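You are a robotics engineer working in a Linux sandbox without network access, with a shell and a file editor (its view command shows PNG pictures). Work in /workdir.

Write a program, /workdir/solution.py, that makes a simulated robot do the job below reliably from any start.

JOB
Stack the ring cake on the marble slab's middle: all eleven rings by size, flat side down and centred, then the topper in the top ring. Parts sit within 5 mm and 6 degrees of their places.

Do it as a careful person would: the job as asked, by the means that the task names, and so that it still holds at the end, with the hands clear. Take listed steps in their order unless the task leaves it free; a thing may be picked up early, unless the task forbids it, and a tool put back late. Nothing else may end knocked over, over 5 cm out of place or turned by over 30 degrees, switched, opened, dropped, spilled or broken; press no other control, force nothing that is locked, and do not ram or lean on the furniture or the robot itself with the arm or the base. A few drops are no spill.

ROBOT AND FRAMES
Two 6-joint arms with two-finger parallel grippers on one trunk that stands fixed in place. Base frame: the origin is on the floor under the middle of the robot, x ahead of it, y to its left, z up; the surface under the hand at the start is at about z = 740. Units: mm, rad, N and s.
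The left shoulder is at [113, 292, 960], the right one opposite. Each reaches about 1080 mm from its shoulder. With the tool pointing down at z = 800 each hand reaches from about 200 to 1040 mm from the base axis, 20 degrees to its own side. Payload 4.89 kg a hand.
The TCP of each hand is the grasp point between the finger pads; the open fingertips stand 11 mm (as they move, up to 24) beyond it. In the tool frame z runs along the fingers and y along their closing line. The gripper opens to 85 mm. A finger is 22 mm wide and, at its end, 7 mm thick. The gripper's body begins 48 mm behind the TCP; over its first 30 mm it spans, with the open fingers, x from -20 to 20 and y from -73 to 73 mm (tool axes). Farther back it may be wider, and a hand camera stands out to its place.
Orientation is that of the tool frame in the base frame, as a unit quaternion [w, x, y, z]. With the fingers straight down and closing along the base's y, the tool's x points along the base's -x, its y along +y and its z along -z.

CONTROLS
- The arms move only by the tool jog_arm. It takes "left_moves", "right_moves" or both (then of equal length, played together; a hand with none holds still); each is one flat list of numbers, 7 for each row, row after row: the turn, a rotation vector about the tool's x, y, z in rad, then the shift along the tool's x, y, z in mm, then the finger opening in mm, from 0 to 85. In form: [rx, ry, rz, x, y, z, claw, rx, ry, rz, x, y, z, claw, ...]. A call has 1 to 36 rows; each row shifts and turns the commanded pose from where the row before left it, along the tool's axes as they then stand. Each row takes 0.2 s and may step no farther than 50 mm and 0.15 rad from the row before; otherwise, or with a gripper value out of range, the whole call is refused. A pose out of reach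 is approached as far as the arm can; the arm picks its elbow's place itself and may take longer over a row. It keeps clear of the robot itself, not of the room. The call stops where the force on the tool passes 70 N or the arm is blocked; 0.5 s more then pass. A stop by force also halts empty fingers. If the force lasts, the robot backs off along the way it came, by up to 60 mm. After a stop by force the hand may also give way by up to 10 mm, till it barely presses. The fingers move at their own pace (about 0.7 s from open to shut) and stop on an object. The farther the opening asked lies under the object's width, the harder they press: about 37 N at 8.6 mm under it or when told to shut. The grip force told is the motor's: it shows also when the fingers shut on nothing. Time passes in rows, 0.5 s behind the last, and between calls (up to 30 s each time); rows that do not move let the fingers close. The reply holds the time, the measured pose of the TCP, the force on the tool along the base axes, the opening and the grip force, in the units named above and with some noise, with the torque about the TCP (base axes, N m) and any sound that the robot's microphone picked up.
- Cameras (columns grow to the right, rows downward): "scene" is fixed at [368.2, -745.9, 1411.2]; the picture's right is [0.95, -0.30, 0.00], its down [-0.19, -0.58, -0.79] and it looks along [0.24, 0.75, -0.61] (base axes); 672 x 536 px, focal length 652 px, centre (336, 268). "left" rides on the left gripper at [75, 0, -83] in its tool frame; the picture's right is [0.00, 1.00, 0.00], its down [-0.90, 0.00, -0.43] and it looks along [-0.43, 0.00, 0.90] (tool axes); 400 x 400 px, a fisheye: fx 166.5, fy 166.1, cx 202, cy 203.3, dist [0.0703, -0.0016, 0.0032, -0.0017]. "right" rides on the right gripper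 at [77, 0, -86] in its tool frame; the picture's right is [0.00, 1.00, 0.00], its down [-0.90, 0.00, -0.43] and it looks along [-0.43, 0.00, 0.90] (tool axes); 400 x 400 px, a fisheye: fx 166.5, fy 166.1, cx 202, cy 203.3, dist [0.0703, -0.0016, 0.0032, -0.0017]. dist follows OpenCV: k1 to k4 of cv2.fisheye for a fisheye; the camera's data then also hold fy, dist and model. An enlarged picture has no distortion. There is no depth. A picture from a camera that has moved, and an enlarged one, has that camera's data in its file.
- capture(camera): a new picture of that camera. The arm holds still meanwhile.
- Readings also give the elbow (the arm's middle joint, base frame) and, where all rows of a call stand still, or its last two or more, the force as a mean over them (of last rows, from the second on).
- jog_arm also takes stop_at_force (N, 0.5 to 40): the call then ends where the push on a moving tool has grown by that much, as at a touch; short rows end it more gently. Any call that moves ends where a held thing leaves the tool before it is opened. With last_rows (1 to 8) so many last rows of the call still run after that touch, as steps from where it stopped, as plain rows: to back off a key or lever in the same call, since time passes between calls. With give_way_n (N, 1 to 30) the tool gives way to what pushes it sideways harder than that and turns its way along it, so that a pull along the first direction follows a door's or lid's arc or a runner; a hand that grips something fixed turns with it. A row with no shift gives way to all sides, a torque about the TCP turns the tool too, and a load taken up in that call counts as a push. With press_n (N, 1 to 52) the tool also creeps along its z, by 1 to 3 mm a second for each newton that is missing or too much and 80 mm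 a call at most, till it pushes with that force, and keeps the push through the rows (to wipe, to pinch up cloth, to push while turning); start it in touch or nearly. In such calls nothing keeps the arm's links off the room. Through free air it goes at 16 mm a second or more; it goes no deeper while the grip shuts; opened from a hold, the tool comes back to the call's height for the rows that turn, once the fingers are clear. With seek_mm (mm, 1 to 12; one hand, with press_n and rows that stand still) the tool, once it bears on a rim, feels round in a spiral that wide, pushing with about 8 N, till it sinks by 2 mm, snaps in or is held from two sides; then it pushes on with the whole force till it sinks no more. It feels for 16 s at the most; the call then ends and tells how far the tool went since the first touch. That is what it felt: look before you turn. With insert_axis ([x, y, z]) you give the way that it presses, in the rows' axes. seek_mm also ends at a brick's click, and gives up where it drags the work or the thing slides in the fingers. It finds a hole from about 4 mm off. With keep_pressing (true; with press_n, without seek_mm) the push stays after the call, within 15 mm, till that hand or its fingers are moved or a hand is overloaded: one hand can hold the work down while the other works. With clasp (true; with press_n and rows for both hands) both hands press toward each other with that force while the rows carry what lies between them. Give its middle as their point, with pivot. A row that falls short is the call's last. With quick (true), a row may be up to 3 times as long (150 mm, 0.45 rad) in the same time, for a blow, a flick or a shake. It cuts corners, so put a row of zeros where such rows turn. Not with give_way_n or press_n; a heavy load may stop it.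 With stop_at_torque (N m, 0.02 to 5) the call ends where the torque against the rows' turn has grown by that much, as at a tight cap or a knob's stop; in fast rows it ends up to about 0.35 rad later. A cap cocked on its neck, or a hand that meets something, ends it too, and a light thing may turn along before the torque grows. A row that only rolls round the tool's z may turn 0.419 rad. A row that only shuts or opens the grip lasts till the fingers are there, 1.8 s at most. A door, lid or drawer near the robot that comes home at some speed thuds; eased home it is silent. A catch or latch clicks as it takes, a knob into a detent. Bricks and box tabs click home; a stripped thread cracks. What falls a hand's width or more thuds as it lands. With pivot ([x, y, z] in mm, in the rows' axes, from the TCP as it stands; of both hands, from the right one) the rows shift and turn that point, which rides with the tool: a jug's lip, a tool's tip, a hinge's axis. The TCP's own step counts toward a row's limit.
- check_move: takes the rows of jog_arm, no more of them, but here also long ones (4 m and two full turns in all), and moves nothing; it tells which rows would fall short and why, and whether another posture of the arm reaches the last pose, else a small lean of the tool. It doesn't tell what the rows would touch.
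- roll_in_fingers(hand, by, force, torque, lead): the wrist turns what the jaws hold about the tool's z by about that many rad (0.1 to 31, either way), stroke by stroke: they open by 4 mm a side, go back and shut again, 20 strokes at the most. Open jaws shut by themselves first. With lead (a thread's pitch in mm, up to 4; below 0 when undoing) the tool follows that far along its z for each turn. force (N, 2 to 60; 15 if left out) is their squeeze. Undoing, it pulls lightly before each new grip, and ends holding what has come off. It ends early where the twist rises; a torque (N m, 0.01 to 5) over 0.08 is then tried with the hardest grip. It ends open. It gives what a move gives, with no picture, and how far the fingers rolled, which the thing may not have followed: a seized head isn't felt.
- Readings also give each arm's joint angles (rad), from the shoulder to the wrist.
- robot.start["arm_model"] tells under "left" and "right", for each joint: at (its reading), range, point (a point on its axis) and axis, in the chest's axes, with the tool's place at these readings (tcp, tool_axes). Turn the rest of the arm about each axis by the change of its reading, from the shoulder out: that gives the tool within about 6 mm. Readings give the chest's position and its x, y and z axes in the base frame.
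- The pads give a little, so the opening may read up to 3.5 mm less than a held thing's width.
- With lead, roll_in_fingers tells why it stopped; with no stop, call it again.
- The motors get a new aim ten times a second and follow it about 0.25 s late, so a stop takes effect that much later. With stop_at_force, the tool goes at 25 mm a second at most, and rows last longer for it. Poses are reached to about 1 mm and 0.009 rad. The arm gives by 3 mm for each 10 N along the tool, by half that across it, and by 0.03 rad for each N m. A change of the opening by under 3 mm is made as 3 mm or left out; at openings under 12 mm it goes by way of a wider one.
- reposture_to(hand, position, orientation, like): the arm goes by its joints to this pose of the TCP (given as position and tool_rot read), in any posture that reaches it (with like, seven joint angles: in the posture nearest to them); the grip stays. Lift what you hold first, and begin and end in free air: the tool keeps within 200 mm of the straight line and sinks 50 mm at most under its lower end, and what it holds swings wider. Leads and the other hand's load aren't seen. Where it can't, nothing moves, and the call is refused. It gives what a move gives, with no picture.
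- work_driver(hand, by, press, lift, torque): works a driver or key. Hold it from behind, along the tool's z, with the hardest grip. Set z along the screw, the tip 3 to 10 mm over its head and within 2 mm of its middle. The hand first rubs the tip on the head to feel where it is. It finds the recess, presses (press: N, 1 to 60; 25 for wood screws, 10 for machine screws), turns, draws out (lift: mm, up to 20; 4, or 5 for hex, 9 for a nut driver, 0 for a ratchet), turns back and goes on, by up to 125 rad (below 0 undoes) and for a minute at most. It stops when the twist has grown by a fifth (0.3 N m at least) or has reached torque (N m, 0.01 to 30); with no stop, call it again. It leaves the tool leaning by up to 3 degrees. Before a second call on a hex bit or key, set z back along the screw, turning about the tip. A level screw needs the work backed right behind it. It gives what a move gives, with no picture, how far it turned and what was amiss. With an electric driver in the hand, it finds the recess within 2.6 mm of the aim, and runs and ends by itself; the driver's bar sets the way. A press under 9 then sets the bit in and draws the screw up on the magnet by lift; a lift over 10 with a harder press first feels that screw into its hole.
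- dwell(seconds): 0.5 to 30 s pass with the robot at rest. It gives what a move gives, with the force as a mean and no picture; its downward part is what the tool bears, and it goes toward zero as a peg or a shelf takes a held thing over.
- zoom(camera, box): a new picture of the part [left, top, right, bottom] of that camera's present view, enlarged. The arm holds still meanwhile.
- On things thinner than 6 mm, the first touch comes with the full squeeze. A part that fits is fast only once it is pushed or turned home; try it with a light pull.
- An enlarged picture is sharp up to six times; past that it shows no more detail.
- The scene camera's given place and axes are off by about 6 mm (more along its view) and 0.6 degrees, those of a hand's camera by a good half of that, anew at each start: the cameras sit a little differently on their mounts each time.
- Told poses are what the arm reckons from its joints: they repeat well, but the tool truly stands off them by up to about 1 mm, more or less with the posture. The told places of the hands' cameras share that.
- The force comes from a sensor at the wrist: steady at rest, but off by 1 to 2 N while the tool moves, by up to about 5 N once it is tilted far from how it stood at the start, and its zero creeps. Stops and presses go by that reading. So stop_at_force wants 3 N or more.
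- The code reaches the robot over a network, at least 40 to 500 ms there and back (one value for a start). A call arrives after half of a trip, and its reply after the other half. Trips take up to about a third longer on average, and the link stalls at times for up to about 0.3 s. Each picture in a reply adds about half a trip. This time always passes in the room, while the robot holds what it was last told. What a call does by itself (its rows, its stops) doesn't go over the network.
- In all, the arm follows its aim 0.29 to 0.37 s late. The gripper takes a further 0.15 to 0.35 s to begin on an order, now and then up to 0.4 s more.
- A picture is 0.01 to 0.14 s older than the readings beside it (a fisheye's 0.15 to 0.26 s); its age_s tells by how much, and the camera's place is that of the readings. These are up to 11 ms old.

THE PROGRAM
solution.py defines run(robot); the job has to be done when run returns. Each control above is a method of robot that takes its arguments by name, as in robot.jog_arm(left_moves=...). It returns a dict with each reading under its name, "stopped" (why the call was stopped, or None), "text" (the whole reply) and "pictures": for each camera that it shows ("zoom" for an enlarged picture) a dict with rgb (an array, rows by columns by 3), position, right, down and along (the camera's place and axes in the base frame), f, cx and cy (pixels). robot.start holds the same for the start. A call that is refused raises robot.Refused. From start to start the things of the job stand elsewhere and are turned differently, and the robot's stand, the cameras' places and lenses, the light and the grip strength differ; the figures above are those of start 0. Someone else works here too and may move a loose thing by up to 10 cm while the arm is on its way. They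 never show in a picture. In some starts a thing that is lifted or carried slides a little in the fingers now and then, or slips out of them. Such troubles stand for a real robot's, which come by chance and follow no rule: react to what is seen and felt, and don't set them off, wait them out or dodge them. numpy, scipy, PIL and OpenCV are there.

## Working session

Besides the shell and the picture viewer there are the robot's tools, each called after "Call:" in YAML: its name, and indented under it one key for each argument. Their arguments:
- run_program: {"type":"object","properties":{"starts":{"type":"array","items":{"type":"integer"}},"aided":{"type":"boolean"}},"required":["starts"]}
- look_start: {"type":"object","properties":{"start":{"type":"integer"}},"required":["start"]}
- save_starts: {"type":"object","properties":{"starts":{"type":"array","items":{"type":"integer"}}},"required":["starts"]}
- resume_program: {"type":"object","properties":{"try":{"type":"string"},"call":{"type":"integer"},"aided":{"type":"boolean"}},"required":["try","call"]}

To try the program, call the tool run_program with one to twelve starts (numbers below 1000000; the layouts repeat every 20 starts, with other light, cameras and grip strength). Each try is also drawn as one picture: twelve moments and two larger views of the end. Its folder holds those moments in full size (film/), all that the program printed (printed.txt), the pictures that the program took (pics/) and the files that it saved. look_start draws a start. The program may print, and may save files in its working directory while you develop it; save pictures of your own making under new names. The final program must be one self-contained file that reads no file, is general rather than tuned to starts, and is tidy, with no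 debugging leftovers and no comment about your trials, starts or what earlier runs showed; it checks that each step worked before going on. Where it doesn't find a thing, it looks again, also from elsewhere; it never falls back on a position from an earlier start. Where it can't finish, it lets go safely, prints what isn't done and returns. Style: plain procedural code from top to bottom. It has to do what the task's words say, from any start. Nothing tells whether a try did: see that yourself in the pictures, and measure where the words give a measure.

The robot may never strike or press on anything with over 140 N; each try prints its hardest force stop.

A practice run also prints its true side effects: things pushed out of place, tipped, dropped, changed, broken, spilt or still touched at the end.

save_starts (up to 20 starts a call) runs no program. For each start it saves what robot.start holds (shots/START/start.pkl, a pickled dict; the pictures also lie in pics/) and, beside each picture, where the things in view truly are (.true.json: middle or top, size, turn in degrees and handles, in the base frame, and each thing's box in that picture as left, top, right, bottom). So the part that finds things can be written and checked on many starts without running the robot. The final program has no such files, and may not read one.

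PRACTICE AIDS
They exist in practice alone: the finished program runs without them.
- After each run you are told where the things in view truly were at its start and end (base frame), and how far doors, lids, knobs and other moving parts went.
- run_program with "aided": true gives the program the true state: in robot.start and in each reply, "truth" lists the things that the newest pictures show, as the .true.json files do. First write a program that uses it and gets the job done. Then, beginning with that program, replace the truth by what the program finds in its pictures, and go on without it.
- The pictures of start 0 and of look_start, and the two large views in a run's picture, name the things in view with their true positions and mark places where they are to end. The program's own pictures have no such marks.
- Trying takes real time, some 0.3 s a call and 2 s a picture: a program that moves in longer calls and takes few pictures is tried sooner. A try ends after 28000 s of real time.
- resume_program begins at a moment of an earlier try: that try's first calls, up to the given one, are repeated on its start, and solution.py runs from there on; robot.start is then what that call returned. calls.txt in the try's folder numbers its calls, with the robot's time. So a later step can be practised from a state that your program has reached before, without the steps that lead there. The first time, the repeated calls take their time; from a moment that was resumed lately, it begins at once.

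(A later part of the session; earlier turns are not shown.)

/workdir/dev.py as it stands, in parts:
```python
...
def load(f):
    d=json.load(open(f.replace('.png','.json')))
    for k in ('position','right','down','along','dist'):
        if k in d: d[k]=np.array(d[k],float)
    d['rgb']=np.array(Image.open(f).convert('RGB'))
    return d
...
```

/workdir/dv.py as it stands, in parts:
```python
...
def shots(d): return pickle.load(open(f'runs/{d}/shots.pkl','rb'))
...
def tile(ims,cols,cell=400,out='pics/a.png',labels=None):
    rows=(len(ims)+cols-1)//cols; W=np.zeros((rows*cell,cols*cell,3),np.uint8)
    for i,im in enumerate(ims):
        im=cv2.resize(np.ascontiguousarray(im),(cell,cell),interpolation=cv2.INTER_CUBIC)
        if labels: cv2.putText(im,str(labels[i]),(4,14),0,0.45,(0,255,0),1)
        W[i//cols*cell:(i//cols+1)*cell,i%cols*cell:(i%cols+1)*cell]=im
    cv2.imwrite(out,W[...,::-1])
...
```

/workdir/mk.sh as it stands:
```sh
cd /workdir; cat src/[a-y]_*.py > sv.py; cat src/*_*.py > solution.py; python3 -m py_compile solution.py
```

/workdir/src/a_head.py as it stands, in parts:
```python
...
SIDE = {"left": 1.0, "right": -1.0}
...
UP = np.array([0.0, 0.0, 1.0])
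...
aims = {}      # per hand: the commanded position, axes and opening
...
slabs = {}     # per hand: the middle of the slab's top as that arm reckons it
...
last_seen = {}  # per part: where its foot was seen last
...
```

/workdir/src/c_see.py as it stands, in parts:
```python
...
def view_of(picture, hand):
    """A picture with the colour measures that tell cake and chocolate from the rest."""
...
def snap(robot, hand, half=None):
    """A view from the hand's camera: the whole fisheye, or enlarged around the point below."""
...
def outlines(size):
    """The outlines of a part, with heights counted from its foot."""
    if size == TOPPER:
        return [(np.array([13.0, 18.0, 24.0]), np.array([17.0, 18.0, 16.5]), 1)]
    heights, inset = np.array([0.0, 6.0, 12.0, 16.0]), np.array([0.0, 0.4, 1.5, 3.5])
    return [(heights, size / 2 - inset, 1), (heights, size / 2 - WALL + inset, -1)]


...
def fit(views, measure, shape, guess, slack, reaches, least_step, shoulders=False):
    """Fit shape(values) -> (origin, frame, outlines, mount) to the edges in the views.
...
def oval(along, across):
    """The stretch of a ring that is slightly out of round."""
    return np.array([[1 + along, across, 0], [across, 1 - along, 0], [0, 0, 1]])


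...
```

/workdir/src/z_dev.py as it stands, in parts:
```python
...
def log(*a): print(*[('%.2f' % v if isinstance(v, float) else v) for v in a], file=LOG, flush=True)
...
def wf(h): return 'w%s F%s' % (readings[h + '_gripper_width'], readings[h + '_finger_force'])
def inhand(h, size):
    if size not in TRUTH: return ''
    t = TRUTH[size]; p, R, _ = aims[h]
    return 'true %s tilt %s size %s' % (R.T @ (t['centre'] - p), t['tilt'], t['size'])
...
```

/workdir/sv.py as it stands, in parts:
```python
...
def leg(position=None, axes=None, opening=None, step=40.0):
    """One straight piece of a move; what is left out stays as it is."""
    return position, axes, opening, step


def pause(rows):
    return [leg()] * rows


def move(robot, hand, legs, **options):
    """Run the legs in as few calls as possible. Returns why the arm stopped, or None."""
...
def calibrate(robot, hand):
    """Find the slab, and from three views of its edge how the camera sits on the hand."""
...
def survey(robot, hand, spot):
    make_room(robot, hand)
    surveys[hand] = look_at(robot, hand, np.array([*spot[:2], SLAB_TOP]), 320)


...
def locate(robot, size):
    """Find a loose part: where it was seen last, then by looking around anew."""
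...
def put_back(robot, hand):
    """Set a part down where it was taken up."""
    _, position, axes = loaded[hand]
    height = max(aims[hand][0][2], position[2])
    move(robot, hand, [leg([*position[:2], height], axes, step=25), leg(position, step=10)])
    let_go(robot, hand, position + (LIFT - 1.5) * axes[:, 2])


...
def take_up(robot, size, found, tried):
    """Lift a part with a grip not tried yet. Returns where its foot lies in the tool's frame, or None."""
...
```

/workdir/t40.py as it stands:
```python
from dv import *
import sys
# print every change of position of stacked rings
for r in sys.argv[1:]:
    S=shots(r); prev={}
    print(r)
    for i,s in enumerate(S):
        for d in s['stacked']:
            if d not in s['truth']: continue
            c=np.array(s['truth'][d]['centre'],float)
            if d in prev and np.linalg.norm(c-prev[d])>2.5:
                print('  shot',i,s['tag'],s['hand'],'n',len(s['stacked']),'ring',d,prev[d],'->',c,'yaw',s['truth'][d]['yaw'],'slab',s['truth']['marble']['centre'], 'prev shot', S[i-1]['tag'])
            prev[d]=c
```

```bash
cd /workdir && python3 t40.py 048_start110 048_start111; cat > t49.py <<'E'
from dv import *
import sys
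S=shots(sys.argv[1]); ids=[int(a) for a in sys.argv[3:]]; d=int(sys.argv[2])
for i in ids:
    s=S[i]; print(i,s['tag'],s['hand'],s['pose'][0],s['w'],s['F'],{k:v for k,v in s['truth'][d].items() if k!='name'})
tile([S[i]['pic']['rgb'] for i in ids],4,400,labels=['%d %s'%(i,S[i]['tag']) for i in ids])
E
python3 - <<'E'
import pickle
for r in ('048_start110','048_start111'):
    S=pickle.load(open(f'/workdir/runs/{r}/shots.pkl','rb')); print(r,[(i,s['tag'].split('/')[-1]) for i,s in enumerate(S[:62]) if i>28])
E
```

```text
048_start110
  shot 43 held left n 2 ring 140 [726.  77. 782.] -> [803.  93. 773.] yaw -163.0 slab [733.0, 70.0, 749.0] prev shot last
048_start111
  shot 57 look_at/inspect left n 2 ring 140 [614. -66. 782.] -> [607. -72. 782.] yaw 131.0 slab [607.0, -71.0, 749.0] prev shot look_at/stack_is_sound
048_start110 [(29, 'stack_is_sound'), (30, 'inspect'), (31, 'look_aslant'), (32, 'look_aslant'), (33, 'last'), (34, 'held'), (35, 'over'), (36, 'view_stack'), (37, 'look_aslant'), (38, 'look_aslant'), (39, 'stack_is_sound'), (40, 'stack_is_sound'), (41, 'survey'), (42, 'last'), (43, 'held'), (44, 'inspect'), (45, 'look_aslant'), (46, 'look_aslant'), (47, 'view_stack'), (48, 'stack_is_sound'), (49, 'stack_is_sound'), (50, 'inspect'), (51, 'inspect'), (52, 'look_aslant'), (53, 'look_aslant'), (54, 'view_stack'), (55, 'stack_is_sound'), (56, 'stack_is_sound'), (57, 'inspect'), (58, 'look_aslant'), (59, 'look_aslant'), (60, 'view_stack'), (61, 'stack_is_sound')]
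048_start111 [(29, 'stack_is_sound'), (30, 'inspect'), (31, 'look_aslant'), (32, 'look_aslant'), (33, 'last'), (34, 'held'), (35, 'over'), (36, 'view_stack'), (37, 'look_aslant'), (38, 'look_aslant'), (39, 'stack_is_sound'), (40, 'stack_is_sound'), (41, 'survey'), (42, 'last'), (43, 'held'), (44, 'inspect'), (45, 'look_aslant'), (46, 'look_aslant'), (47, 'view_stack'), (48, 'look_aslant'), (49, 'look_aslant'), (50, 'stack_is_sound'), (51, 'stack_is_sound'), (52, 'view_stack'), (53, 'look_aslant'), (54, 'look_aslant'), (55, 'stack_is_sound'), (56, 'stack_is_sound'), (57, 'inspect'), (58, 'look_aslant'), (59, 'look_aslant'), (60, 'last'), (61, 'inspect')]
```

```bash
cd /workdir && python3 t49.py 048_start110 140 39 40 42 43 && cp pics/a.png pics/b.png && python3 t49.py 048_start111 130 35 36 42 43 44 45 60 61 && python3 -c "
import cv2,numpy as np
cv2.imwrite('pics/a.png',np.vstack([cv2.imread('pics/b.png'),cv2.imread('pics/a.png')]))"
```

```text
39 look_at/stack_is_sound left [707.2 157.  942.7] 84.8 0.1 {'centre': [726.0, 77.0, 782.0], 'size': [140.0, 140.0, 16.0], 'yaw': 130.0, 'tilt': 0, 'foot_top_z': [774.0, 790.0]}
40 look_at/stack_is_sound left [707.7 -15.1 943.2] 84.8 0.1 {'centre': [726.0, 77.0, 782.0], 'size': [140.0, 140.0, 16.0], 'yaw': 130.0, 'tilt': 0, 'foot_top_z': [774.0, 790.0]}
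42 last left [788.3  83.6 842. ] 26.0 0.1 {'centre': [726.0, 77.0, 782.0], 'size': [140.0, 140.0, 16.0], 'yaw': 130.0, 'tilt': 0, 'foot_top_z': [774.0, 790.0]}
43 held left [788.2  83.6 853.4] 14.4 4.6 {'centre': [803.0, 93.0, 773.0], 'size': [140.0, 140.0, 16.0], 'yaw': -163.0, 'tilt': 22, 'foot_top_z': [738.0, 808.0]}
35 over left [ 576.1 -119.9  872.8] 13.3 6.9 {'centre': [606.0, -71.0, 858.0], 'size': [130.0, 130.0, 16.0], 'yaw': 171.0, 'tilt': 2, 'foot_top_z': [847.0, 869.0]}
36 look_at/view_stack left [ 682.3  -70.4 1051.1] 85.3 0.1 {'centre': [606.0, -72.0, 798.0], 'size': [130.0, 130.0, 16.0], 'yaw': 171.0, 'tilt': 0, 'foot_top_z': [790.0, 806.0]}
42 last left [ 621.6 -126.9  842.3] 25.9 0.0 {'centre': [606.0, -72.0, 798.0], 'size': [130.0, 130.0, 16.0], 'yaw': 171.0, 'tilt': 0, 'foot_top_z': [790.0, 806.0]}
43 held left [ 621.9 -126.8  852.7] 13.7 4.9 {'centre': [605.0, -76.0, 833.0], 'size': [130.0, 130.0, 16.0], 'yaw': 173.0, 'tilt': 0, 'foot_top_z': [825.0, 842.0]}
44 look_at/inspect left [749.3 144.1 875.1] 85.3 0.1 {'centre': [673.0, 142.0, 752.0], 'size': [130.0, 130.0, 16.0], 'yaw': 172.0, 'tilt': 0, 'foot_top_z': [744.0, 760.0]}
45 look_at/look_aslant left [725.5  74.2 869.8] 85.3 0.1 {'centre': [673.0, 142.0, 752.0], 'size': [130.0, 130.0, 16.0], 'yaw': 172.0, 'tilt': 0, 'foot_top_z': [744.0, 760.0]}
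60 last left [643.   90.8 795.6] 26.3 0.1 {'centre': [673.0, 142.0, 752.0], 'size': [130.0, 130.0, 16.0], 'yaw': 172.0, 'tilt': 0, 'foot_top_z': [744.0, 760.0]}
61 look_at/inspect left [746.4 140.2 874.4] 85.3 0.1 {'centre': [670.0, 140.0, 752.0], 'size': [130.0, 130.0, 16.0], 'yaw': 174.0, 'tilt': 0, 'foot_top_z': [744.0, 760.0]}
```

View /workdir/pics/a.png

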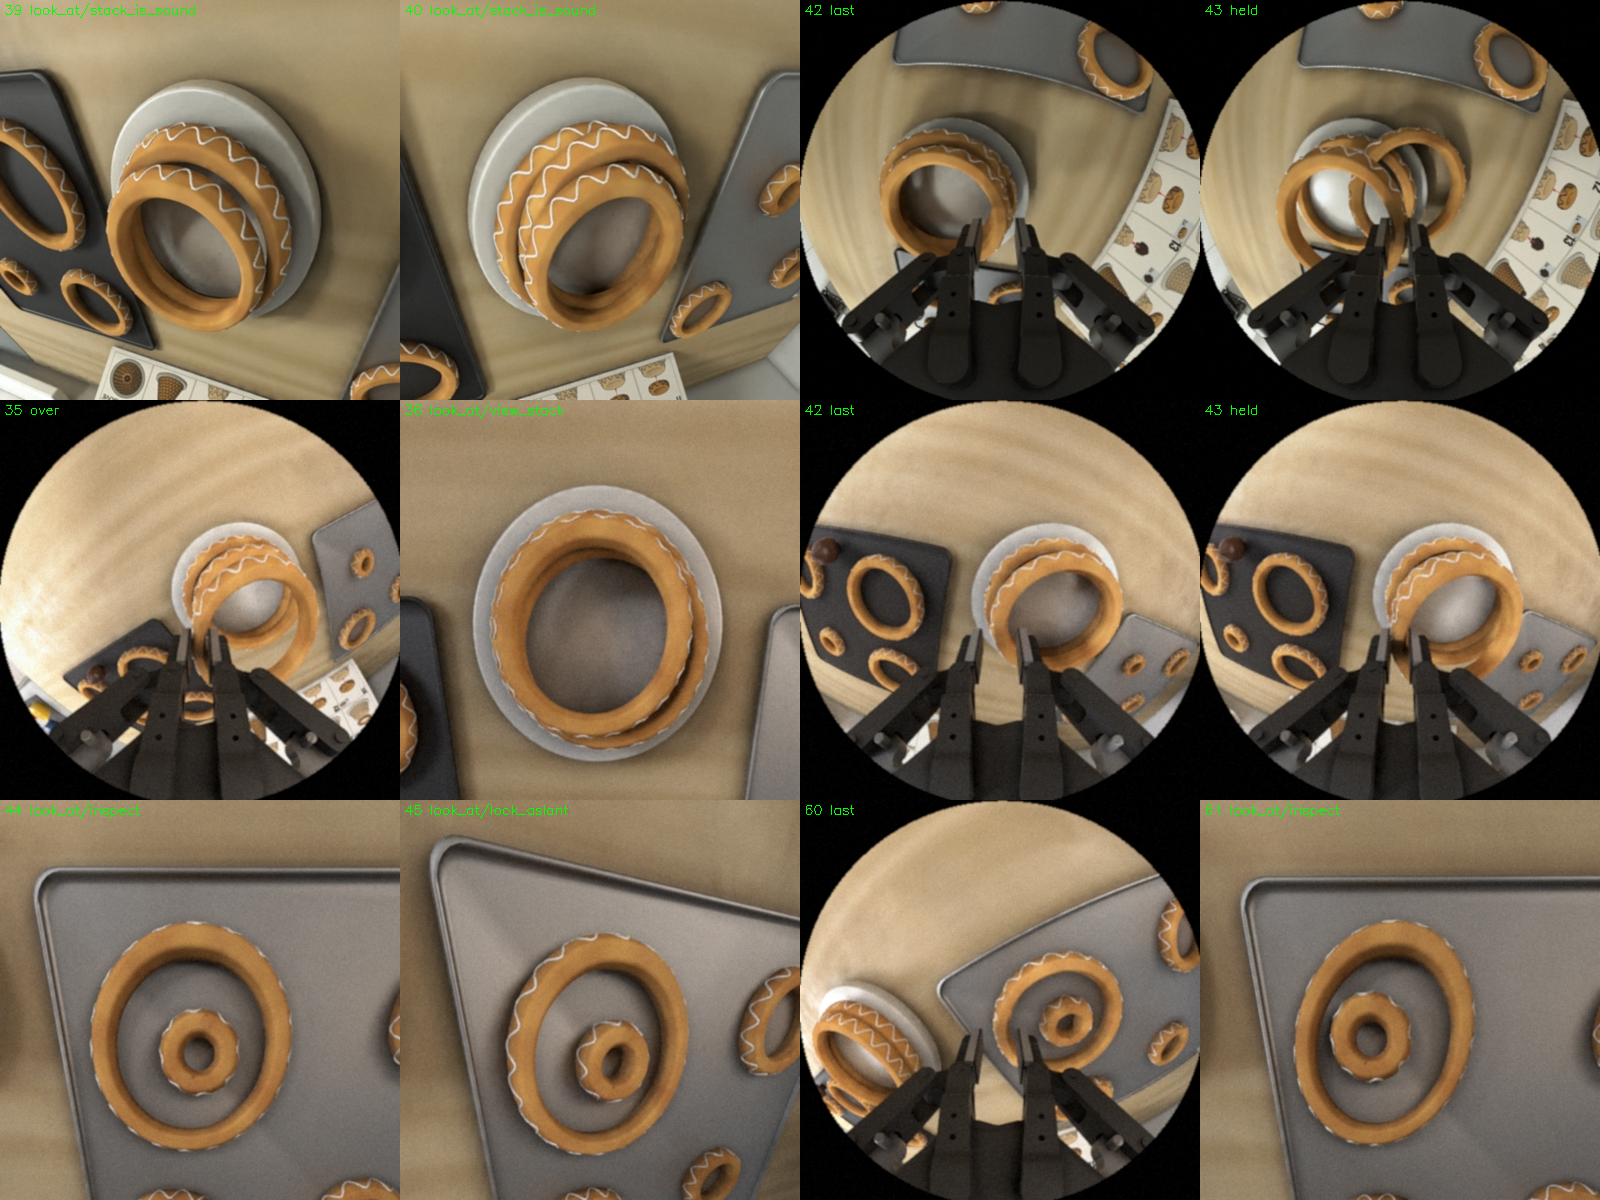

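```bash
cd /workdir && cat > t50.py <<'E'
import glob,re,sys
rows=[]
for f in sorted(glob.glob('runs/0*/log.txt')):
    r=f.split('/')[1]
    if int(r[:3])<int(sys.argv[1]): continue
    L=open(f).read().split('\n'); size=None; i=0
    while i<len(L):
        l=L[i]
        if l.startswith('=='): size=int(l.split()[1])
        if l.startswith('  last pinch'):
            ph=re.search(r'ph (\S+)',l); sq=[]; res=''; j=i+1; wid=''
            while j<len(L) and not L[j].startswith('  last') and not L[j].startswith('=='):
                m=L[j]
                if m.startswith('  squeeze'): sq.append(tuple(float(v) for v in m.split()[1:]))
                if m.startswith('  lifted') and 'None' not in m: res+=' LEFT'
                if m.startswith('  held'): res+=' h'+re.search(r'tilt (\S+)',m).group(1) if 'tilt' in m else ''
                if m.startswith('  over'): res+=' o'+(re.search(r'tilt (\S+)',m).group(1) if 'tilt' in m else '')+(' LEFT' if 'left the' in m else '')+' '+re.search(r'w\d\S* F\S*',m).group(0)
                if 'INJECTED drop' in m: res+=' *'
                if (m.startswith('  seat') or m.startswith('  inspect ')) and not wid: wid='wider '+re.search(r'wider (\S+)',m).group(1)
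                j+=1
            if sq: rows.append((size,sq[-1][2],r,ph and ph.group(1),sq,res,wid))
        i+=1
for x in sorted(rows):
    if ' *' not in x[5]: print(x[0],x[2][:3]+'_'+x[2][9:],' '.join('%.1f/%.1f/%.1f'%s for s in x[4]),x[5],x[6])
E
python3 t50.py 44; grep -n "" runs/047_start107/calls.txt | awk '$4=="zoom"||$4=="capture"{n++; if(n>=64&&n<=67)print n-1,$0}'
```

```text
130 047_105 12.6/14.7/4.9  h1 o3 w14.5 F4.0 wider 0.3
130 048_111 12.6/13.7/5.0  h0 wider -1.9
130 047_107 12.6/14.5/5.0  h1 o0 LEFT w12.0 F0.0 wider 0.4
130 048_110 12.6/14.6/5.2  h2 wider 0.5
130 047_109 12.6/14.1/5.2  h0 o2 w14.0 F4.1 wider 0.2
130 047_107 12.6/14.4/5.4  h0 o2 w14.4 F5.0 wider 0.5
130 047_109 12.6/14.0/5.5  h1 o3 w14.0 F4.3 wider 0.1
130 047_100 12.6/14.0/5.5  h0 o2 w14.0 F5.9 wider 0.7
130 047_103 12.6/13.7/5.7  h0 o2 w13.6 F4.9 wider -1.5
130 047_106 12.6/13.6/5.7  h1 o2 w13.6 F5.4 wider -2.0
130 047_104 12.6/14.4/5.9  h0 o2 w14.4 F5.6 wider 0.4
130 048_110 12.6/14.7/4.6 12.0/14.2/6.5  h0 o2 w14.0 F6.3 wider 0.2
130 047_101 12.6/13.9/6.5  h0 o2 w13.7 F5.7 wider 0.4
130 048_111 12.6/13.9/4.7 12.0/13.3/7.3  h0 o2 w13.3 F6.9 wider -3.3
130 047_108 12.6/14.1/7.3  h0 o2 w14.1 F7.6 wider 1.0
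130 047_102 12.6/14.1/7.5  h0 o2 w14.1 F7.3 wider 0.6
130 048_111 12.6/15.9/4.8 12.0/15.1/9.6  LEFT wider -3.0
140 047_103 12.6/13.6/4.8  h1 o1 w13.6 F4.6 wider -1.1
140 048_111 12.6/13.8/5.4  h1 o0 w13.7 F5.2 wider -0.6
140 047_105 12.6/14.5/5.5  h1 o3 w14.5 F4.6 wider 1.0
140 047_100 12.6/14.0/5.5  h0 o2 w14.0 F5.0 wider -0.2
140 047_109 12.6/14.5/4.5 12.0/14.1/5.6  h1 o2 w14.0 F4.9 wider 0.3
140 048_110 12.6/14.5/6.0  h1 o2 w14.4 F5.0 wider 0.3
140 047_104 12.6/14.5/6.1  h1 o2 w14.4 F5.7 wider 0.2
140 047_101 12.6/13.9/6.1  h1 o2 w13.9 F6.1 wider 0.2
140 047_106 12.6/13.6/6.1  h1 o2 w13.6 F5.6 wider -0.2
140 047_107 12.6/14.5/5.0 12.0/14.1/6.3  h0 o2 w14.0 F6.3 wider -0.1
140 047_108 12.6/14.2/7.1  h0 o2 w14.1 F6.6 wider -0.2
140 047_102 12.6/14.1/5.3 12.0/13.6/9.4  h0 o2 w13.6 F8.5 wider -0.3
150 047_103 12.6/13.8/5.8  h1 o1 w13.6 F6.2 wider 1.0
150 047_106 12.6/13.9/5.2 12.0/13.6/6.0  h1 o1 w13.6 F5.5 wider -0.0
150 048_110 12.6/14.8/4.7 12.0/14.4/6.1  h1 o1 w14.0 F5.7 wider 0.9
150 047_104 12.6/14.5/6.1  h1 o2 w14.4 F5.3 wider 1.0
150 048_111 12.6/13.8/6.1  h1 o2 w13.7 F6.1 wider 0.2
150 047_105 12.6/14.5/5.5 12.0/14.1/6.2  h2 o1 w14.0 F5.8 wider 0.4
150 047_105 12.6/14.6/5.7 12.0/14.2/6.2  LEFT wider 0.6
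150 047_109 12.6/14.6/5.0 12.0/14.0/6.4  h1 o2 w13.5 F6.2 wider 1.1
150 047_107 12.6/14.6/5.1 12.0/14.2/6.5  h1 o2 w14.0 F5.6 wider 0.7
150 047_105 12.6/14.5/5.5 12.0/14.5/5.4 11.4/14.0/6.6  LEFT wider 0.5
150 047_101 12.6/13.9/5.9 12.0/13.7/6.9  h1 o1 w13.2 F6.1 wider -2.5
150 047_100 12.6/14.1/5.5 12.0/14.0/7.1  h1 o2 w13.7 F7.7 wider 0.6
150 047_108 12.6/14.2/7.2  h1 o2 w14.1 F6.4 wider 1.4
150 047_102 12.6/13.7/7.8  h0 o2 w13.6 F7.6 wider 0.5
63 197:197 357.2 s capture
64 199:199 361.4 s capture
65 203:203 369.9 s zoom
66 205:205 372.7 s zoom
```

```bash
cd /workdir && cat > t51.py <<'E'
import glob,re,sys,collections,pickle,numpy as np
rows=[]
for f in sorted(glob.glob('runs/0*/log.txt')):
    r=f.split('/')[1]
    if int(r[:3])<int(sys.argv[1]): continue
    L=open(f).read().split('\n'); size=None; i=0
    while i<len(L):
        l=L[i]
        if l.startswith('=='): size=int(l.split()[1])
        if l.startswith('  last spread') and ' ph ' in l:
            ph=int(re.search(r'ph (\S+)',l).group(1)); j=i+1; wid=None; w=None; z=None; zo=None; inj=False
            while j<len(L) and not L[j].startswith('  last') and not L[j].startswith('=='):
                m=L[j]
                if m.startswith('  lifted'): w=float(re.search(r' w(\d\S*) F',m).group(1))
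                if m.startswith('  held') and 'true' in m: z=float(re.search(r'true \[([^\]]*)\]',m).group(1).split()[2])
                if m.startswith('  over') and 'true' in m and zo is None: zo=float(re.search(r'true \[([^\]]*)\]',m).group(1).split()[2])
                if 'INJECTED drop' in m: inj=True
                if (m.startswith('  seat') or m.startswith('  inspect ')) and wid is None: wid=float(re.search(r'wider (\S+)',m).group(1))
                j+=1
            if z is not None: rows.append((size,ph,w,z,None if inj else zo,wid,r))
        i+=1
for d in (120,110,100,90,80,70):
    for lo,hi in ((0,3),(4,7),(8,11)):
        o=[x for x in rows if x[0]==d and lo<=abs(x[1])<=hi]
        print(d,(lo,hi),'n',len(o),'nolift',[(x[2],x[6][:3]+x[6][9:]) for x in o if x[3]>30],'fell',[(x[2],x[6][:3]+x[6][9:]) for x in o if x[3]<=30 and x[4] and x[4]>30],'w ok',np.percentile([x[2] for x in o if x[3]<30] or [0],[0,50,100]))
E
python3 t51.py 30
```

```text
120 (0, 3) n 9 nolift [(78.1, '0372'), (80.4, '0386'), (79.2, '04117')] fell [] w ok [79.   79.75 80.5 ]
120 (4, 7) n 10 nolift [(78.0, '0333')] fell [] w ok [79.  79.9 80.3]
120 (8, 11) n 18 nolift [(79.2, '0386'), (79.7, '0387'), (79.0, '04115'), (78.1, '04115'), (79.2, '047107')] fell [] w ok [78.4 79.7 80.4]
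110 (0, 3) n 40 nolift [(68.8, '0333'), (69.1, '0372'), (68.9, '0375'), (69.2, '0375'), (68.9, '0386'), (68.9, '0386'), (79.2, '04314'), (79.2, '04314'), (79.2, '04314'), (68.8, '04316'), (69.1, '04316'), (68.8, '04316'), (68.7, '047106'), (67.5, '047109'), (68.8, '047109')] fell [(69.7, '0375'), (69.8, '04316'), (70.6, '04316'), (70.0, '047109'), (70.0, '047109')] w ok [68.4 69.7 80.3]
110 (4, 7) n 10 nolift [(69.2, '0375'), (79.2, '04314'), (80.0, '04314'), (79.6, '04314'), (79.6, '04314'), (68.8, '04316'), (70.0, '047103')] fell [] w ok [69.6 79.6 79.6]
110 (8, 11) n 30 nolift [(68.8, '0334'), (69.1, '0372'), (69.2, '0375'), (69.2, '0375'), (69.2, '0375'), (69.2, '0375'), (69.3, '0386'), (79.6, '04314'), (80.7, '04314'), (78.8, '04314'), (79.2, '04314'), (68.8, '04316'), (68.8, '04316'), (69.2, '047103'), (68.7, '047106'), (68.8, '047108'), (68.8, '047109'), (68.8, '047109'), (68.8, '047109')] fell [(69.8, '04316')] w ok [69.4 69.8 80.3]
100 (0, 3) n 22 nolift [(58.0, '0334'), (58.0, '0375'), (58.9, '0387')] fell [(59.6, '047107')] w ok [57.1 59.1 60.1]
100 (4, 7) n 6 nolift [(57.9, '0387')] fell [] w ok [58.2 59.2 59.3]
100 (8, 11) n 7 nolift [(58.9, '0334'), (58.0, '0375'), (57.9, '0387'), (57.0, '0387'), (58.5, '047109')] fell [] w ok [58.9 59.7 60.5]
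90 (0, 3) n 10 nolift [] fell [(48.4, '0388')] w ok [47.9  48.45 49.  ]
90 (4, 7) n 4 nolift [] fell [] w ok [47.1  48.15 48.5 ]
90 (8, 11) n 12 nolift [(48.0, '0372'), (46.4, '0387'), (47.5, '04117')] fell [] w ok [47.2 48.1 49.2]
80 (0, 3) n 5 nolift [] fell [] w ok [36.4 37.2 37.5]
80 (4, 7) n 8 nolift [(36.9, '0372')] fell [] w ok [37.1 37.2 37.5]
80 (8, 11) n 12 nolift [(36.1, '0334')] fell [(38.0, '0333')] w ok [36.8 37.2 38. ]
70 (0, 3) n 8 nolift [(23.9, '04315')] fell [] w ok [25.2 25.6 25.9]
70 (4, 7) n 11 nolift [(24.7, '0335')] fell [] w ok [24.8 25.6 26. ]
70 (8, 11) n 9 nolift [] fell [] w ok [25.2 25.6 26. ]
```

```bash
cd /workdir && cat > solution.py <<'E'
def run(robot):
    for t in robot.start.get('truth', []):
        if t['name'] == 'cake ring' and t['size'][0] > 115: print(t['size'][0], t['centre'], t['yaw'])
E
```

```text
(no output)
```

Call:
resume_program:
  try: "047_start107"
  call: 203
  aided: true

```text
start 107: the program ran to its end; ended at 370 s after 0 calls; force stops 0; side effects: none; picture: runs/049_start107/film.png
truly, at the start (base frame, mm): marble cake slab middle [546.0, -78.0, 749.0], turned -83.0 degrees; cake ring middle [695.0, 290.0, 752.0], turned 91.0 degrees; cake ring middle [698.0, -421.0, 752.0], turned 130.0 degrees; cake ring middle [574.0, 157.0, 752.0], turned 171.0 degrees; cake ring middle [568.0, -281.0, 752.0], turned -150.0 degrees; cake ring middle [714.0, -271.0, 752.0], turned -110.0 degrees; cake ring middle [723.0, 140.0, 752.0], turned -69.0 degrees; cake ring middle [563.0, -455.0, 752.0], turned -30.0 degrees; cake ring middle [549.0, 316.0, 752.0], turned 11.0 degrees; cake ring middle [695.0, 290.0, 752.0], turned 51.0 degrees; cake ring middle [698.0, -421.0, 752.0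], turned 90.0 degrees; cake ring middle [574.0, 157.0, 752.0], turned 131.0 degrees; chocolate topper middle [513.0, -371.0, 765.0], turned 90.0 degrees; black baking sheet middle [638.0, -355.0, 744.0], turned -90.0 degrees; ring cake leaflet middle [918.0, -148.0, 873.0], turned -91.0 degrees; grey baking sheet middle [639.0, 228.0, 744.0], turned -89.0 degrees
truly, at the end (base frame, mm): marble cake slab middle [546.0, -78.0, 749.0], turned -83.0 degrees; cake ring middle [546.0, -77.0, 766.0], turned 91.0 degrees; cake ring middle [545.0, -78.0, 782.0], turned 129.0 degrees; cake ring middle [553.0, -87.0, 798.0], turned 162.0 degrees; cake ring middle [546.0, -76.0, 814.0], turned -148.0 degrees; cake ring middle [714.0, -271.0, 752.0], turned -110.0 degrees; cake ring middle [723.0, 140.0, 752.0], turned -69.0 degrees; cake ring middle [563.0, -455.0, 752.0], turned -30.0 degrees; cake ring middle [549.0, 316.0, 752.0], turned 11.0 degrees; cake ring middle [695.0, 290.0, 752.0], turned 51.0 degrees; cake ring middle [698.0, -421.0, 752.0], turned 90.0 degrees; cake ring middle [589.0, 164.0, 752.0], turned 127.0 degrees; chocolate topper middle [513.0, -371.0, 765.0], turned 90.0 degrees; grey baking sheet middle [639.0, 228.0, 744.0], turned -89.0 degrees; ring cake leaflet middle [918.0, -148.0, 873.0], turned -91.0 degrees; black baking sheet middle [638.0, -355.0, 744.0], turned -90.0 degrees
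150.0 [546.0, -77.0, 766.0] 91.0
140.0 [545.0, -78.0, 782.0] 129.0
130.0 [553.0, -87.0, 798.0] 162.0
120.0 [546.0, -76.0, 814.0] -148.0
```

```bash
cd /workdir && cat > solution.py <<'E'
def run(robot):
    print(robot.start['text'][:700])
    for t in robot.capture(camera='scene').get('truth', []):
        if t['name'] == 'cake ring' and t['size'][0] > 115: print(t['size'][0], t['centre'], t['yaw'], t['tilt'], t['foot_top_z'])
E
```

```text
(no output)
```

Call:
resume_program:
  try: "047_start107"
  call: 200
  aided: true

```text
start 107: the program ran to its end; ended at 364 s after 1 calls; force stops 0; side effects: cake ring3 is still touched; picture: runs/050_start107/film.png
truly, at the start (base frame, mm): marble cake slab middle [546.0, -78.0, 749.0], turned -83.0 degrees; cake ring middle [695.0, 290.0, 752.0], turned 91.0 degrees; cake ring middle [698.0, -421.0, 752.0], turned 130.0 degrees; cake ring middle [574.0, 157.0, 752.0], turned 171.0 degrees; cake ring middle [568.0, -281.0, 752.0], turned -150.0 degrees; cake ring middle [714.0, -271.0, 752.0], turned -110.0 degrees; cake ring middle [723.0, 140.0, 752.0], turned -69.0 degrees; cake ring middle [563.0, -455.0, 752.0], turned -30.0 degrees; cake ring middle [549.0, 316.0, 752.0], turned 11.0 degrees; cake ring middle [695.0, 290.0, 752.0], turned 51.0 degrees; cake ring middle [698.0, -421.0, 752.0], turned 90.0 degrees; cake ring middle [574.0, 157.0, 752.0], turned 131.0 degrees; chocolate topper middle [513.0, -371.0, 765.0], turned 90.0 degrees; black baking sheet middle [638.0, -355.0, 744.0], turned -90.0 degrees; ring cake leaflet middle [918.0, -148.0, 873.0], turned -91.0 degrees; grey baking sheet middle [639.0, 228.0, 744.0], turned -89.0 degrees
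truly, at the end (base frame, mm): marble cake slab middle [546.0, -78.0, 749.0], turned -83.0 degrees; cake ring middle [546.0, -77.0, 766.0], turned 91.0 degrees; cake ring middle [545.0, -78.0, 782.0], turned 129.0 degrees; cake ring middle [547.0, -78.0, 798.0], turned 171.0 degrees; cake ring middle [547.0, -76.0, 814.0], turned -148.0 degrees; cake ring middle [714.0, -271.0, 752.0], turned -110.0 degrees; cake ring middle [723.0, 140.0, 752.0], turned -69.0 degrees; cake ring middle [563.0, -455.0, 752.0], turned -30.0 degrees; cake ring middle [549.0, 316.0, 752.0], turned 11.0 degrees; cake ring middle [695.0, 290.0, 752.0], turned 51.0 degrees; cake ring middle [698.0, -421.0, 752.0], turned 90.0 degrees; cake ring middle [589.0, 164.0, 752.0], turned 127.0 degrees; chocolate topper middle [513.0, -371.0, 765.0], turned 90.0 degrees; black baking sheet middle [638.0, -355.0, 744.0], turned -90.0 degrees; grey baking sheet middle [639.0, 228.0, 744.0], turned -89.0 degrees; ring cake leaflet middle [918.0, -148.0, 873.0], turned -91.0 degrees
clock: 364.2
left_position: [448.8, 378.8, 1001.1]
left_tool_rot: [0.002, 0.001, 1.0, 0.001]
left_ft_force: [0.0, 0.5, -0.3]
left_moment: [-0.08, -0.02, 0.02]
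left_gripper_width: 84.8
left_finger_force: 0.1
left_joint angles: [-0.243, -0.246, 0.0, 2.154, 1.911, 1.573, -0.244]
left_elbow: [-39.0, 388.1, 1372.0]
right_position: [545.4, -76.6, 824.0]
right_tool_rot: [-0.003, 0.001, 1.0, -0.003]
right_ft_force: [-0.1, 0.0, 1.8]
right_moment: [0.0, -0.04, 0.02]
right_gripper_width: 80.8
right_finger_force: 0.0
right_joint angles: [0.389, 0.482, 0.0, 1.848, 2.323, 1.574, 0.391]
right_elbow: [238.8, -338.8, 1336.9]
right joints allow a turn about the tool's z of: [2.618, -3.316]
chest position: [-0
150.0 [546.0, -77.0, 766.0] 91.0 0 [758.0, 774.0]
140.0 [545.0, -78.0, 782.0] 129.0 0 [774.0, 790.0]
130.0 [547.0, -78.0, 798.0] 171.0 0 [790.0, 806.0]
120.0 [547.0, -76.0, 814.0] -148.0 0 [806.0, 822.0]
```

```bash
cd /workdir && cat > solution.py <<'E'
def run(robot):
    print([robot.start[k] for k in ('right_position','right_ft_force','right_gripper_width','stopped')], robot.start['text'][-200:])
    for t in robot.capture(camera='scene').get('truth', []):
        if t['name'] == 'cake ring' and t['size'][0] > 115: print(t['size'][0], t['centre'], t['yaw'], t['tilt'], t['foot_top_z'])
E
```

```text
(no output)
```

Call:
resume_program:
  try: "047_start107"
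  call: 201
  aided: true

```text
start 107: the program ran to its end; ended at 367 s after 1 calls; force stops 0; side effects: none; picture: runs/051_start107/film.png
truly, at the start (base frame, mm): marble cake slab middle [546.0, -78.0, 749.0], turned -83.0 degrees; cake ring middle [695.0, 290.0, 752.0], turned 91.0 degrees; cake ring middle [698.0, -421.0, 752.0], turned 130.0 degrees; cake ring middle [574.0, 157.0, 752.0], turned 171.0 degrees; cake ring middle [568.0, -281.0, 752.0], turned -150.0 degrees; cake ring middle [714.0, -271.0, 752.0], turned -110.0 degrees; cake ring middle [723.0, 140.0, 752.0], turned -69.0 degrees; cake ring middle [563.0, -455.0, 752.0], turned -30.0 degrees; cake ring middle [549.0, 316.0, 752.0], turned 11.0 degrees; cake ring middle [695.0, 290.0, 752.0], turned 51.0 degrees; cake ring middle [698.0, -421.0, 752.0], turned 90.0 degrees; cake ring middle [574.0, 157.0, 752.0], turned 131.0 degrees; chocolate topper middle [513.0, -371.0, 765.0], turned 90.0 degrees; black baking sheet middle [638.0, -355.0, 744.0], turned -90.0 degrees; ring cake leaflet middle [918.0, -148.0, 873.0], turned -91.0 degrees; grey baking sheet middle [639.0, 228.0, 744.0], turned -89.0 degrees
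truly, at the end (base frame, mm): marble cake slab middle [546.0, -78.0, 749.0], turned -83.0 degrees; cake ring middle [546.0, -77.0, 766.0], turned 91.0 degrees; cake ring middle [545.0, -78.0, 782.0], turned 129.0 degrees; cake ring middle [553.0, -87.0, 798.0], turned 162.0 degrees; cake ring middle [546.0, -76.0, 814.0], turned -148.0 degrees; cake ring middle [714.0, -271.0, 752.0], turned -110.0 degrees; cake ring middle [723.0, 140.0, 752.0], turned -69.0 degrees; cake ring middle [563.0, -455.0, 752.0], turned -30.0 degrees; cake ring middle [549.0, 316.0, 752.0], turned 11.0 degrees; cake ring middle [695.0, 290.0, 752.0], turned 51.0 degrees; cake ring middle [698.0, -421.0, 752.0], turned 90.0 degrees; cake ring middle [589.0, 164.0, 752.0], turned 127.0 degrees; chocolate topper middle [513.0, -371.0, 765.0], turned 90.0 degrees; black baking sheet middle [638.0, -355.0, 744.0], turned -90.0 degrees; grey baking sheet middle [639.0, 228.0, 744.0], turned -89.0 degrees; ring cake leaflet middle [918.0, -148.0, 873.0], turned -91.0 degrees
[[544.8, -76.8, 873.6], [-0.1, -0.3, 0.0], 58.4, None] ight_elbow: [210.8, -349.8, 1350.9]
right joints allow a turn about the tool's z of: [2.618, -3.316]
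chest position: [-0.2, -0.1, 959.9]
chest axes: [[1.0, 0.0, 0.0], [0.0, 1.0, 0.0], [0.0, 0.0, 1.0]]
150.0 [546.0, -77.0, 766.0] 91.0 0 [758.0, 774.0]
140.0 [545.0, -78.0, 782.0] 129.0 0 [774.0, 790.0]
130.0 [553.0, -87.0, 798.0] 162.0 0 [790.0, 806.0]
120.0 [546.0, -76.0, 814.0] -148.0 0 [806.0, 822.0]
```

```bash
cd /workdir && awk '$4=="zoom"||$4=="capture"{n++; if(n==43)p=1; if(n==45)p=0} p{print n-1,$0}' runs/048_start110/calls.txt; awk '/UNSTACK/{p=1} /^== 140/{if(p)exit} p' runs/048_start110/log.txt | cut -c1-200; python3 - <<'E'
import pickle,glob
s=pickle.load(open(sorted(glob.glob('/workdir/shots/*/start.pkl'))[0],'rb'))
print(s['arm_model']['left'])
E
```

```text
42 130 253.3 s capture
42 131 254.3 s jog_arm
42 132 257.1 s jog_arm
42 133 258.7 s jog_arm
42 134 260.9 s jog_arm
42 135 262.0 s dwell
42 136 263.1 s dwell
42 137 264.2 s dwell
42 138 265.4 s dwell
42 139 267.8 s jog_arm
43 140 267.9 s capture
43 141 271.9 s jog_arm
43 142 274.8 s jog_arm
43 143 277.4 s jog_arm
43 144 281.2 s jog_arm
  UNSTACK
  free_place 130 720.19 306.76 3.29
  last pinch dir 12 ph -2 [ 1.8 -1.2  0. ] wider -0.9 share 0.45 err [1.3 0.6]
  floor False 2.50
  squeeze 12.60 14.60 5.17
  lifted None w14.4 F4.6
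  held true [  0.3 -56.9  16.6] tilt 2 size [130.0, 130.0, 16.0] expected [  0.  -56.4  26.6]
  droop [('0.09 0.01 1.6 0.80 -1.0', '0.48'), ('-0.02 -0.05 0.6 0.86 -0.4', '0.42')]
  down None [0. 0. 0.] [0.4, -0.1, 0.1] w14.4 F4.8
  inspect 130 left [719.7 306.9 743. ] tilt 0.5 wider 0.5 share 1.00 err [-0.4 -0.1 -1. ] tt 0
{'at': [-0.39026, 0.1871, 0.0, 1.72037, 1.90799, 1.57132, -0.3906], 'range': [[-2.96706, 2.96706], [-1.65806, 1.95477], [0.0, 0.0], [0.03491, 2.86234], [-1.15192, 4.76475], [-2.96706, 2.96706], [-3.05433, 3.05433]], 'point': [[60.0, 420.0, 0.0], [112.5, 292.4, 0.0], [112.5, 292.4, 0.0], [135.8, 443.6, 417.6], [477.9, 584.3, 288.1], [526.2, 466.9, 288.1], [618.8, 505.0, 188.1]], 'axis': [[0.0, 0.0, -1.0], [-0.3803, 0.9248, 0.0], [0.0, 0.0, 0.0], [-0.3803, 0.9248, 0.0], [0.3803, -0.9248, 0.0], [0.9248, 0.3803, 0.0005], [-0.0003, -0.0006, 1.0]], 'slides': [False, False, False, False, False, False, False], 'tcp': [618.8, 505.0, 46.1], 'tool_axes': [[-1.0, 0.0005, -0.0003], [0.0005, 1.0, 0.0006], [0.0003, 0.0006, -1.0]]}
```

```bash
cd /workdir && cat > solution.py <<'E'
def run(robot):
    print([robot.start[k] for k in ('left_position','left_ft_force','left_gripper_width','stopped')], robot.start['text'][-100:])
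    for t in robot.capture(camera='scene').get('truth', []):
        if t['name'] == 'cake ring' and t['size'][0] > 125: print(t['size'][0], t['centre'], t['yaw'], t['tilt'], t['foot_top_z'])
E
```

```text
(no output)
```

Call:
resume_program:
  try: "048_start110"
  call: 134
  aided: true

```text
start 110: the program ran to its end; ended at 261 s after 1 calls; force stops 0; side effects: cake ring2 is still touched; picture: runs/052_start110/film.png
truly, at the start (base frame, mm): marble cake slab middle [733.0, 70.0, 749.0], turned -93.0 degrees; cake ring middle [837.0, 442.0, 752.0], turned 92.0 degrees; cake ring middle [848.0, -271.0, 752.0], turned 130.0 degrees; cake ring middle [719.0, 307.0, 752.0], turned 172.0 degrees; cake ring middle [718.0, -131.0, 752.0], turned -150.0 degrees; cake ring middle [864.0, -121.0, 752.0], turned -110.0 degrees; cake ring middle [883.0, 279.0, 752.0], turned 27.0 degrees; cake ring middle [713.0, -305.0, 752.0], turned -30.0 degrees; cake ring middle [690.0, 466.0, 752.0], turned 12.0 degrees; cake ring middle [837.0, 442.0, 752.0], turned 52.0 degrees; cake ring middle [848.0, -271.0, 752.0], turned 90.0 degrees; cake ring middle [719.0, 307.0, 752.0], turned 132.0 degrees; chocolate topper middle [663.0, -221.0, 765.0], turned 90.0 degrees; grey baking sheet middle [782.0, 379.0, 744.0], turned -88.0 degrees; black baking sheet middle [788.0, -205.0, 744.0], turned -90.0 degrees
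truly, at the end (base frame, mm): marble cake slab middle [733.0, 70.0, 749.0], turned -93.0 degrees; cake ring middle [734.0, 67.0, 766.0], turned 93.0 degrees; cake ring middle [802.0, 93.0, 777.0], turned -163.0 degrees; cake ring middle [733.0, 72.0, 806.0], turned 169.0 degrees; cake ring middle [718.0, -131.0, 752.0], turned -150.0 degrees; cake ring middle [864.0, -121.0, 752.0], turned -110.0 degrees; cake ring middle [883.0, 279.0, 752.0], turned 27.0 degrees; cake ring middle [713.0, -305.0, 752.0], turned -30.0 degrees; cake ring middle [690.0, 466.0, 752.0], turned 12.0 degrees; cake ring middle [837.0, 442.0, 752.0], turned 52.0 degrees; cake ring middle [848.0, -271.0, 752.0], turned 90.0 degrees; cake ring middle [719.0, 307.0, 752.0], turned 132.0 degrees; chocolate topper middle [663.0, -221.0, 765.0], turned 90.0 degrees; ring cake leaflet middle [1072.0, 60.0, 873.0], turned -92.0 degrees; black baking sheet middle [788.0, -205.0, 744.0], turned -90.0 degrees; grey baking sheet middle [782.0, 379.0, 744.0], turned -88.0 degrees
[[788.1, 83.5, 817.5], [-0.1, 0.3, 0.2], 15.6, None] 
chest position: [-0.1, -0.1, 960.1]
chest axes: [[1.0, 0.0, 0.0], [0.0, 1.0, 0.0], [0.0, 0.0, 1.0]]
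150.0 [734.0, 67.0, 766.0] 93.0 0 [758.0, 774.0]
140.0 [802.0, 93.0, 777.0] -163.0 13 [753.0, 801.0]
130.0 [733.0, 72.0, 806.0] 169.0 7 [787.0, 825.0]
```

```bash
cd /workdir && sh mk.sh && cat >> solution.py <<'E'
def ovality(views, size, foot):
    def shape(values):
        lines = [(heights, radii + values[2] / 2 + side * values[3], side) for heights, radii, side in outlines(size)]
        return foot + [*values[:2], 0], oval(*values[4:]), lines, None
    values, share = fit(views, "amber", shape, np.zeros(6), [30, 30, 5, 1, 0.05, 0.05], (5, 3, 2), 0.04, shoulders=True)
    return values[2], 100 * np.hypot(*values[4:]), share
_grips_for = grips_for
EXTRA = [0]
def grips_for(size):
    g = dict(_grips_for(size)[0]); g['tight'] = min(85, g['tight'] + EXTRA[0]); return [g]
def build_cake(robot):
    for hand in ("right", "left"):
        calibrate(robot, hand)
        survey(robot, hand, slabs[hand][:2] + (40, SIDE[hand] * 290))
    for size in (120, 110, 100, 90, 80):
        for extra in (0, 1.5, 3, 4.5, 6, None):
            found = locate(robot, size)
            if not found: break
            hand = found[0]['hand']; last_seen[size] = found[1]
            vs = [view_of(s['pic'], hand) for s in SHOTS[-3:]]
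            log('   OVAL wider %.1f oval %.2f share %.2f' % ovality(vs, size, found[1]))
            if extra is None: break
            EXTRA[0] = extra
            held = take_up(robot, size, found, [])
            log('EXP', size, extra, held is not None, wf(hand), inhand(hand, size)[:40])
            if held is not None:
                p = aims[hand][0]
                move(robot, hand, [leg(p + 15 * UP, step=15), leg(p, step=15)] + pause(2))
                snap(robot, hand); log('EXP  after', wf(hand), inhand(hand, size)[:40])
                put_back(robot, hand)
E
```

```text
(no output)
```

Call:
run_program:
  starts: [109,103]
  aided: true

```text
start 109: the program ran to its end; ended at 1082 s after 520 calls; force stops 0; side effects: none; picture: runs/053_start109/film.png
truly, at the start (base frame, mm): marble cake slab middle [635.0, -13.0, 749.0], turned -93.0 degrees; cake ring middle [746.0, 325.0, 752.0], turned 90.0 degrees; cake ring middle [730.0, -383.0, 752.0], turned 124.0 degrees; cake ring middle [622.0, 195.0, 752.0], turned 170.0 degrees; cake ring middle [615.0, -230.0, 752.0], turned -156.0 degrees; cake ring middle [762.0, -235.0, 752.0], turned -116.0 degrees; cake ring middle [770.0, 175.0, 752.0], turned -70.0 degrees; cake ring middle [592.0, -402.0, 752.0], turned -36.0 degrees; cake ring middle [600.0, 355.0, 752.0], turned 10.0 degrees; cake ring middle [746.0, 325.0, 752.0], turned 50.0 degrees; cake ring middle [730.0, -383.0, 752.0], turned 84.0 degrees; cake ring middle [622.0, 195.0, 752.0], turned 130.0 degrees; chocolate topper middle [551.0, -313.0, 765.0], turned 84.0 degrees; black baking sheet middle [677.0, -311.0, 744.0], turned -96.0 degrees; grey baking sheet middle [688.0, 265.0, 744.0], turned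 -90.0 degrees
truly, at the end (base frame, mm): marble cake slab middle [635.0, -13.0, 749.0], turned -93.0 degrees; cake ring middle [746.0, 325.0, 752.0], turned 90.0 degrees; cake ring middle [730.0, -383.0, 752.0], turned 124.0 degrees; cake ring middle [622.0, 195.0, 752.0], turned 170.0 degrees; cake ring middle [612.0, -236.0, 752.0], turned -154.0 degrees; cake ring middle [760.0, -240.0, 752.0], turned -113.0 degrees; cake ring middle [773.0, 178.0, 752.0], turned -68.0 degrees; cake ring middle [589.0, -407.0, 752.0], turned -35.0 degrees; cake ring middle [602.0, 358.0, 752.0], turned 10.0 degrees; cake ring middle [746.0, 325.0, 752.0], turned 50.0 degrees; cake ring middle [730.0, -383.0, 752.0], turned 84.0 degrees; cake ring middle [622.0, 195.0, 752.0], turned 130.0 degrees; chocolate topper middle [551.0, -313.0, 765.0], turned 84.0 degrees; black baking sheet middle [677.0, -311.0, 744.0], turned -96.0 degrees; grey baking sheet middle [688.0, 265.0, 744.0], turned -90.0 degrees
The cake is stacked.

start 103: the program ran to its end; ended at 976 s after 528 calls; force stops 0; side effects: none; picture: runs/053_start103/film.png
truly, at the start (base frame, mm): marble cake slab middle [622.0, 24.0, 749.0], turned -86.0 degrees; cake ring middle [736.0, 392.0, 752.0], turned 93.0 degrees; cake ring middle [750.0, -330.0, 752.0], turned 129.0 degrees; cake ring middle [619.0, 255.0, 752.0], turned 173.0 degrees; cake ring middle [624.0, -187.0, 752.0], turned -151.0 degrees; cake ring middle [770.0, -181.0, 752.0], turned -111.0 degrees; cake ring middle [768.0, 243.0, 752.0], turned -67.0 degrees; cake ring middle [614.0, -361.0, 752.0], turned -31.0 degrees; cake ring middle [588.0, 414.0, 752.0], turned 13.0 degrees; cake ring middle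 [736.0, 392.0, 752.0], turned 53.0 degrees; cake ring middle [750.0, -330.0, 752.0], turned 89.0 degrees; cake ring middle [619.0, 255.0, 752.0], turned 133.0 degrees; chocolate topper middle [566.0, -275.0, 765.0], turned 89.0 degrees; black baking sheet middle [692.0, -263.0, 744.0], turned -91.0 degrees; grey baking sheet middle [681.0, 329.0, 744.0], turned -87.0 degrees; ring cake leaflet middle [967.0, -6.0, 873.0], turned -89.0 degrees
truly, at the end (base frame, mm): marble cake slab middle [622.0, 24.0, 749.0], turned -86.0 degrees; cake ring middle [736.0, 392.0, 752.0], turned 93.0 degrees; cake ring middle [750.0, -330.0, 752.0], turned 129.0 degrees; cake ring middle [619.0, 255.0, 752.0], turned 173.0 degrees; cake ring middle [624.0, -181.0, 752.0], turned -148.0 degrees; cake ring middle [775.0, -174.0, 752.0], turned -111.0 degrees; cake ring middle [766.0, 238.0, 752.0], turned -67.0 degrees; cake ring middle [617.0, -355.0, 752.0], turned -34.0 degrees; cake ring middle [586.0, 410.0, 752.0], turned 12.0 degrees; cake ring middle [736.0, 392.0, 752.0], turned 53.0 degrees; cake ring middle [750.0, -330.0, 752.0], turned 89.0 degrees; cake ring middle [619.0, 255.0, 752.0], turned 133.0 degrees; chocolate topper middle [566.0, -275.0, 765.0], turned 89.0 degrees; grey baking sheet middle [681.0, 329.0, 744.0], turned -87.0 degrees; black baking sheet middle [692.0, -263.0, 744.0], turned -91.0 degrees; yellow prep bowl middle [596.0, -713.0, 764.0], turned 90.0 degrees
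The cake is stacked.
```

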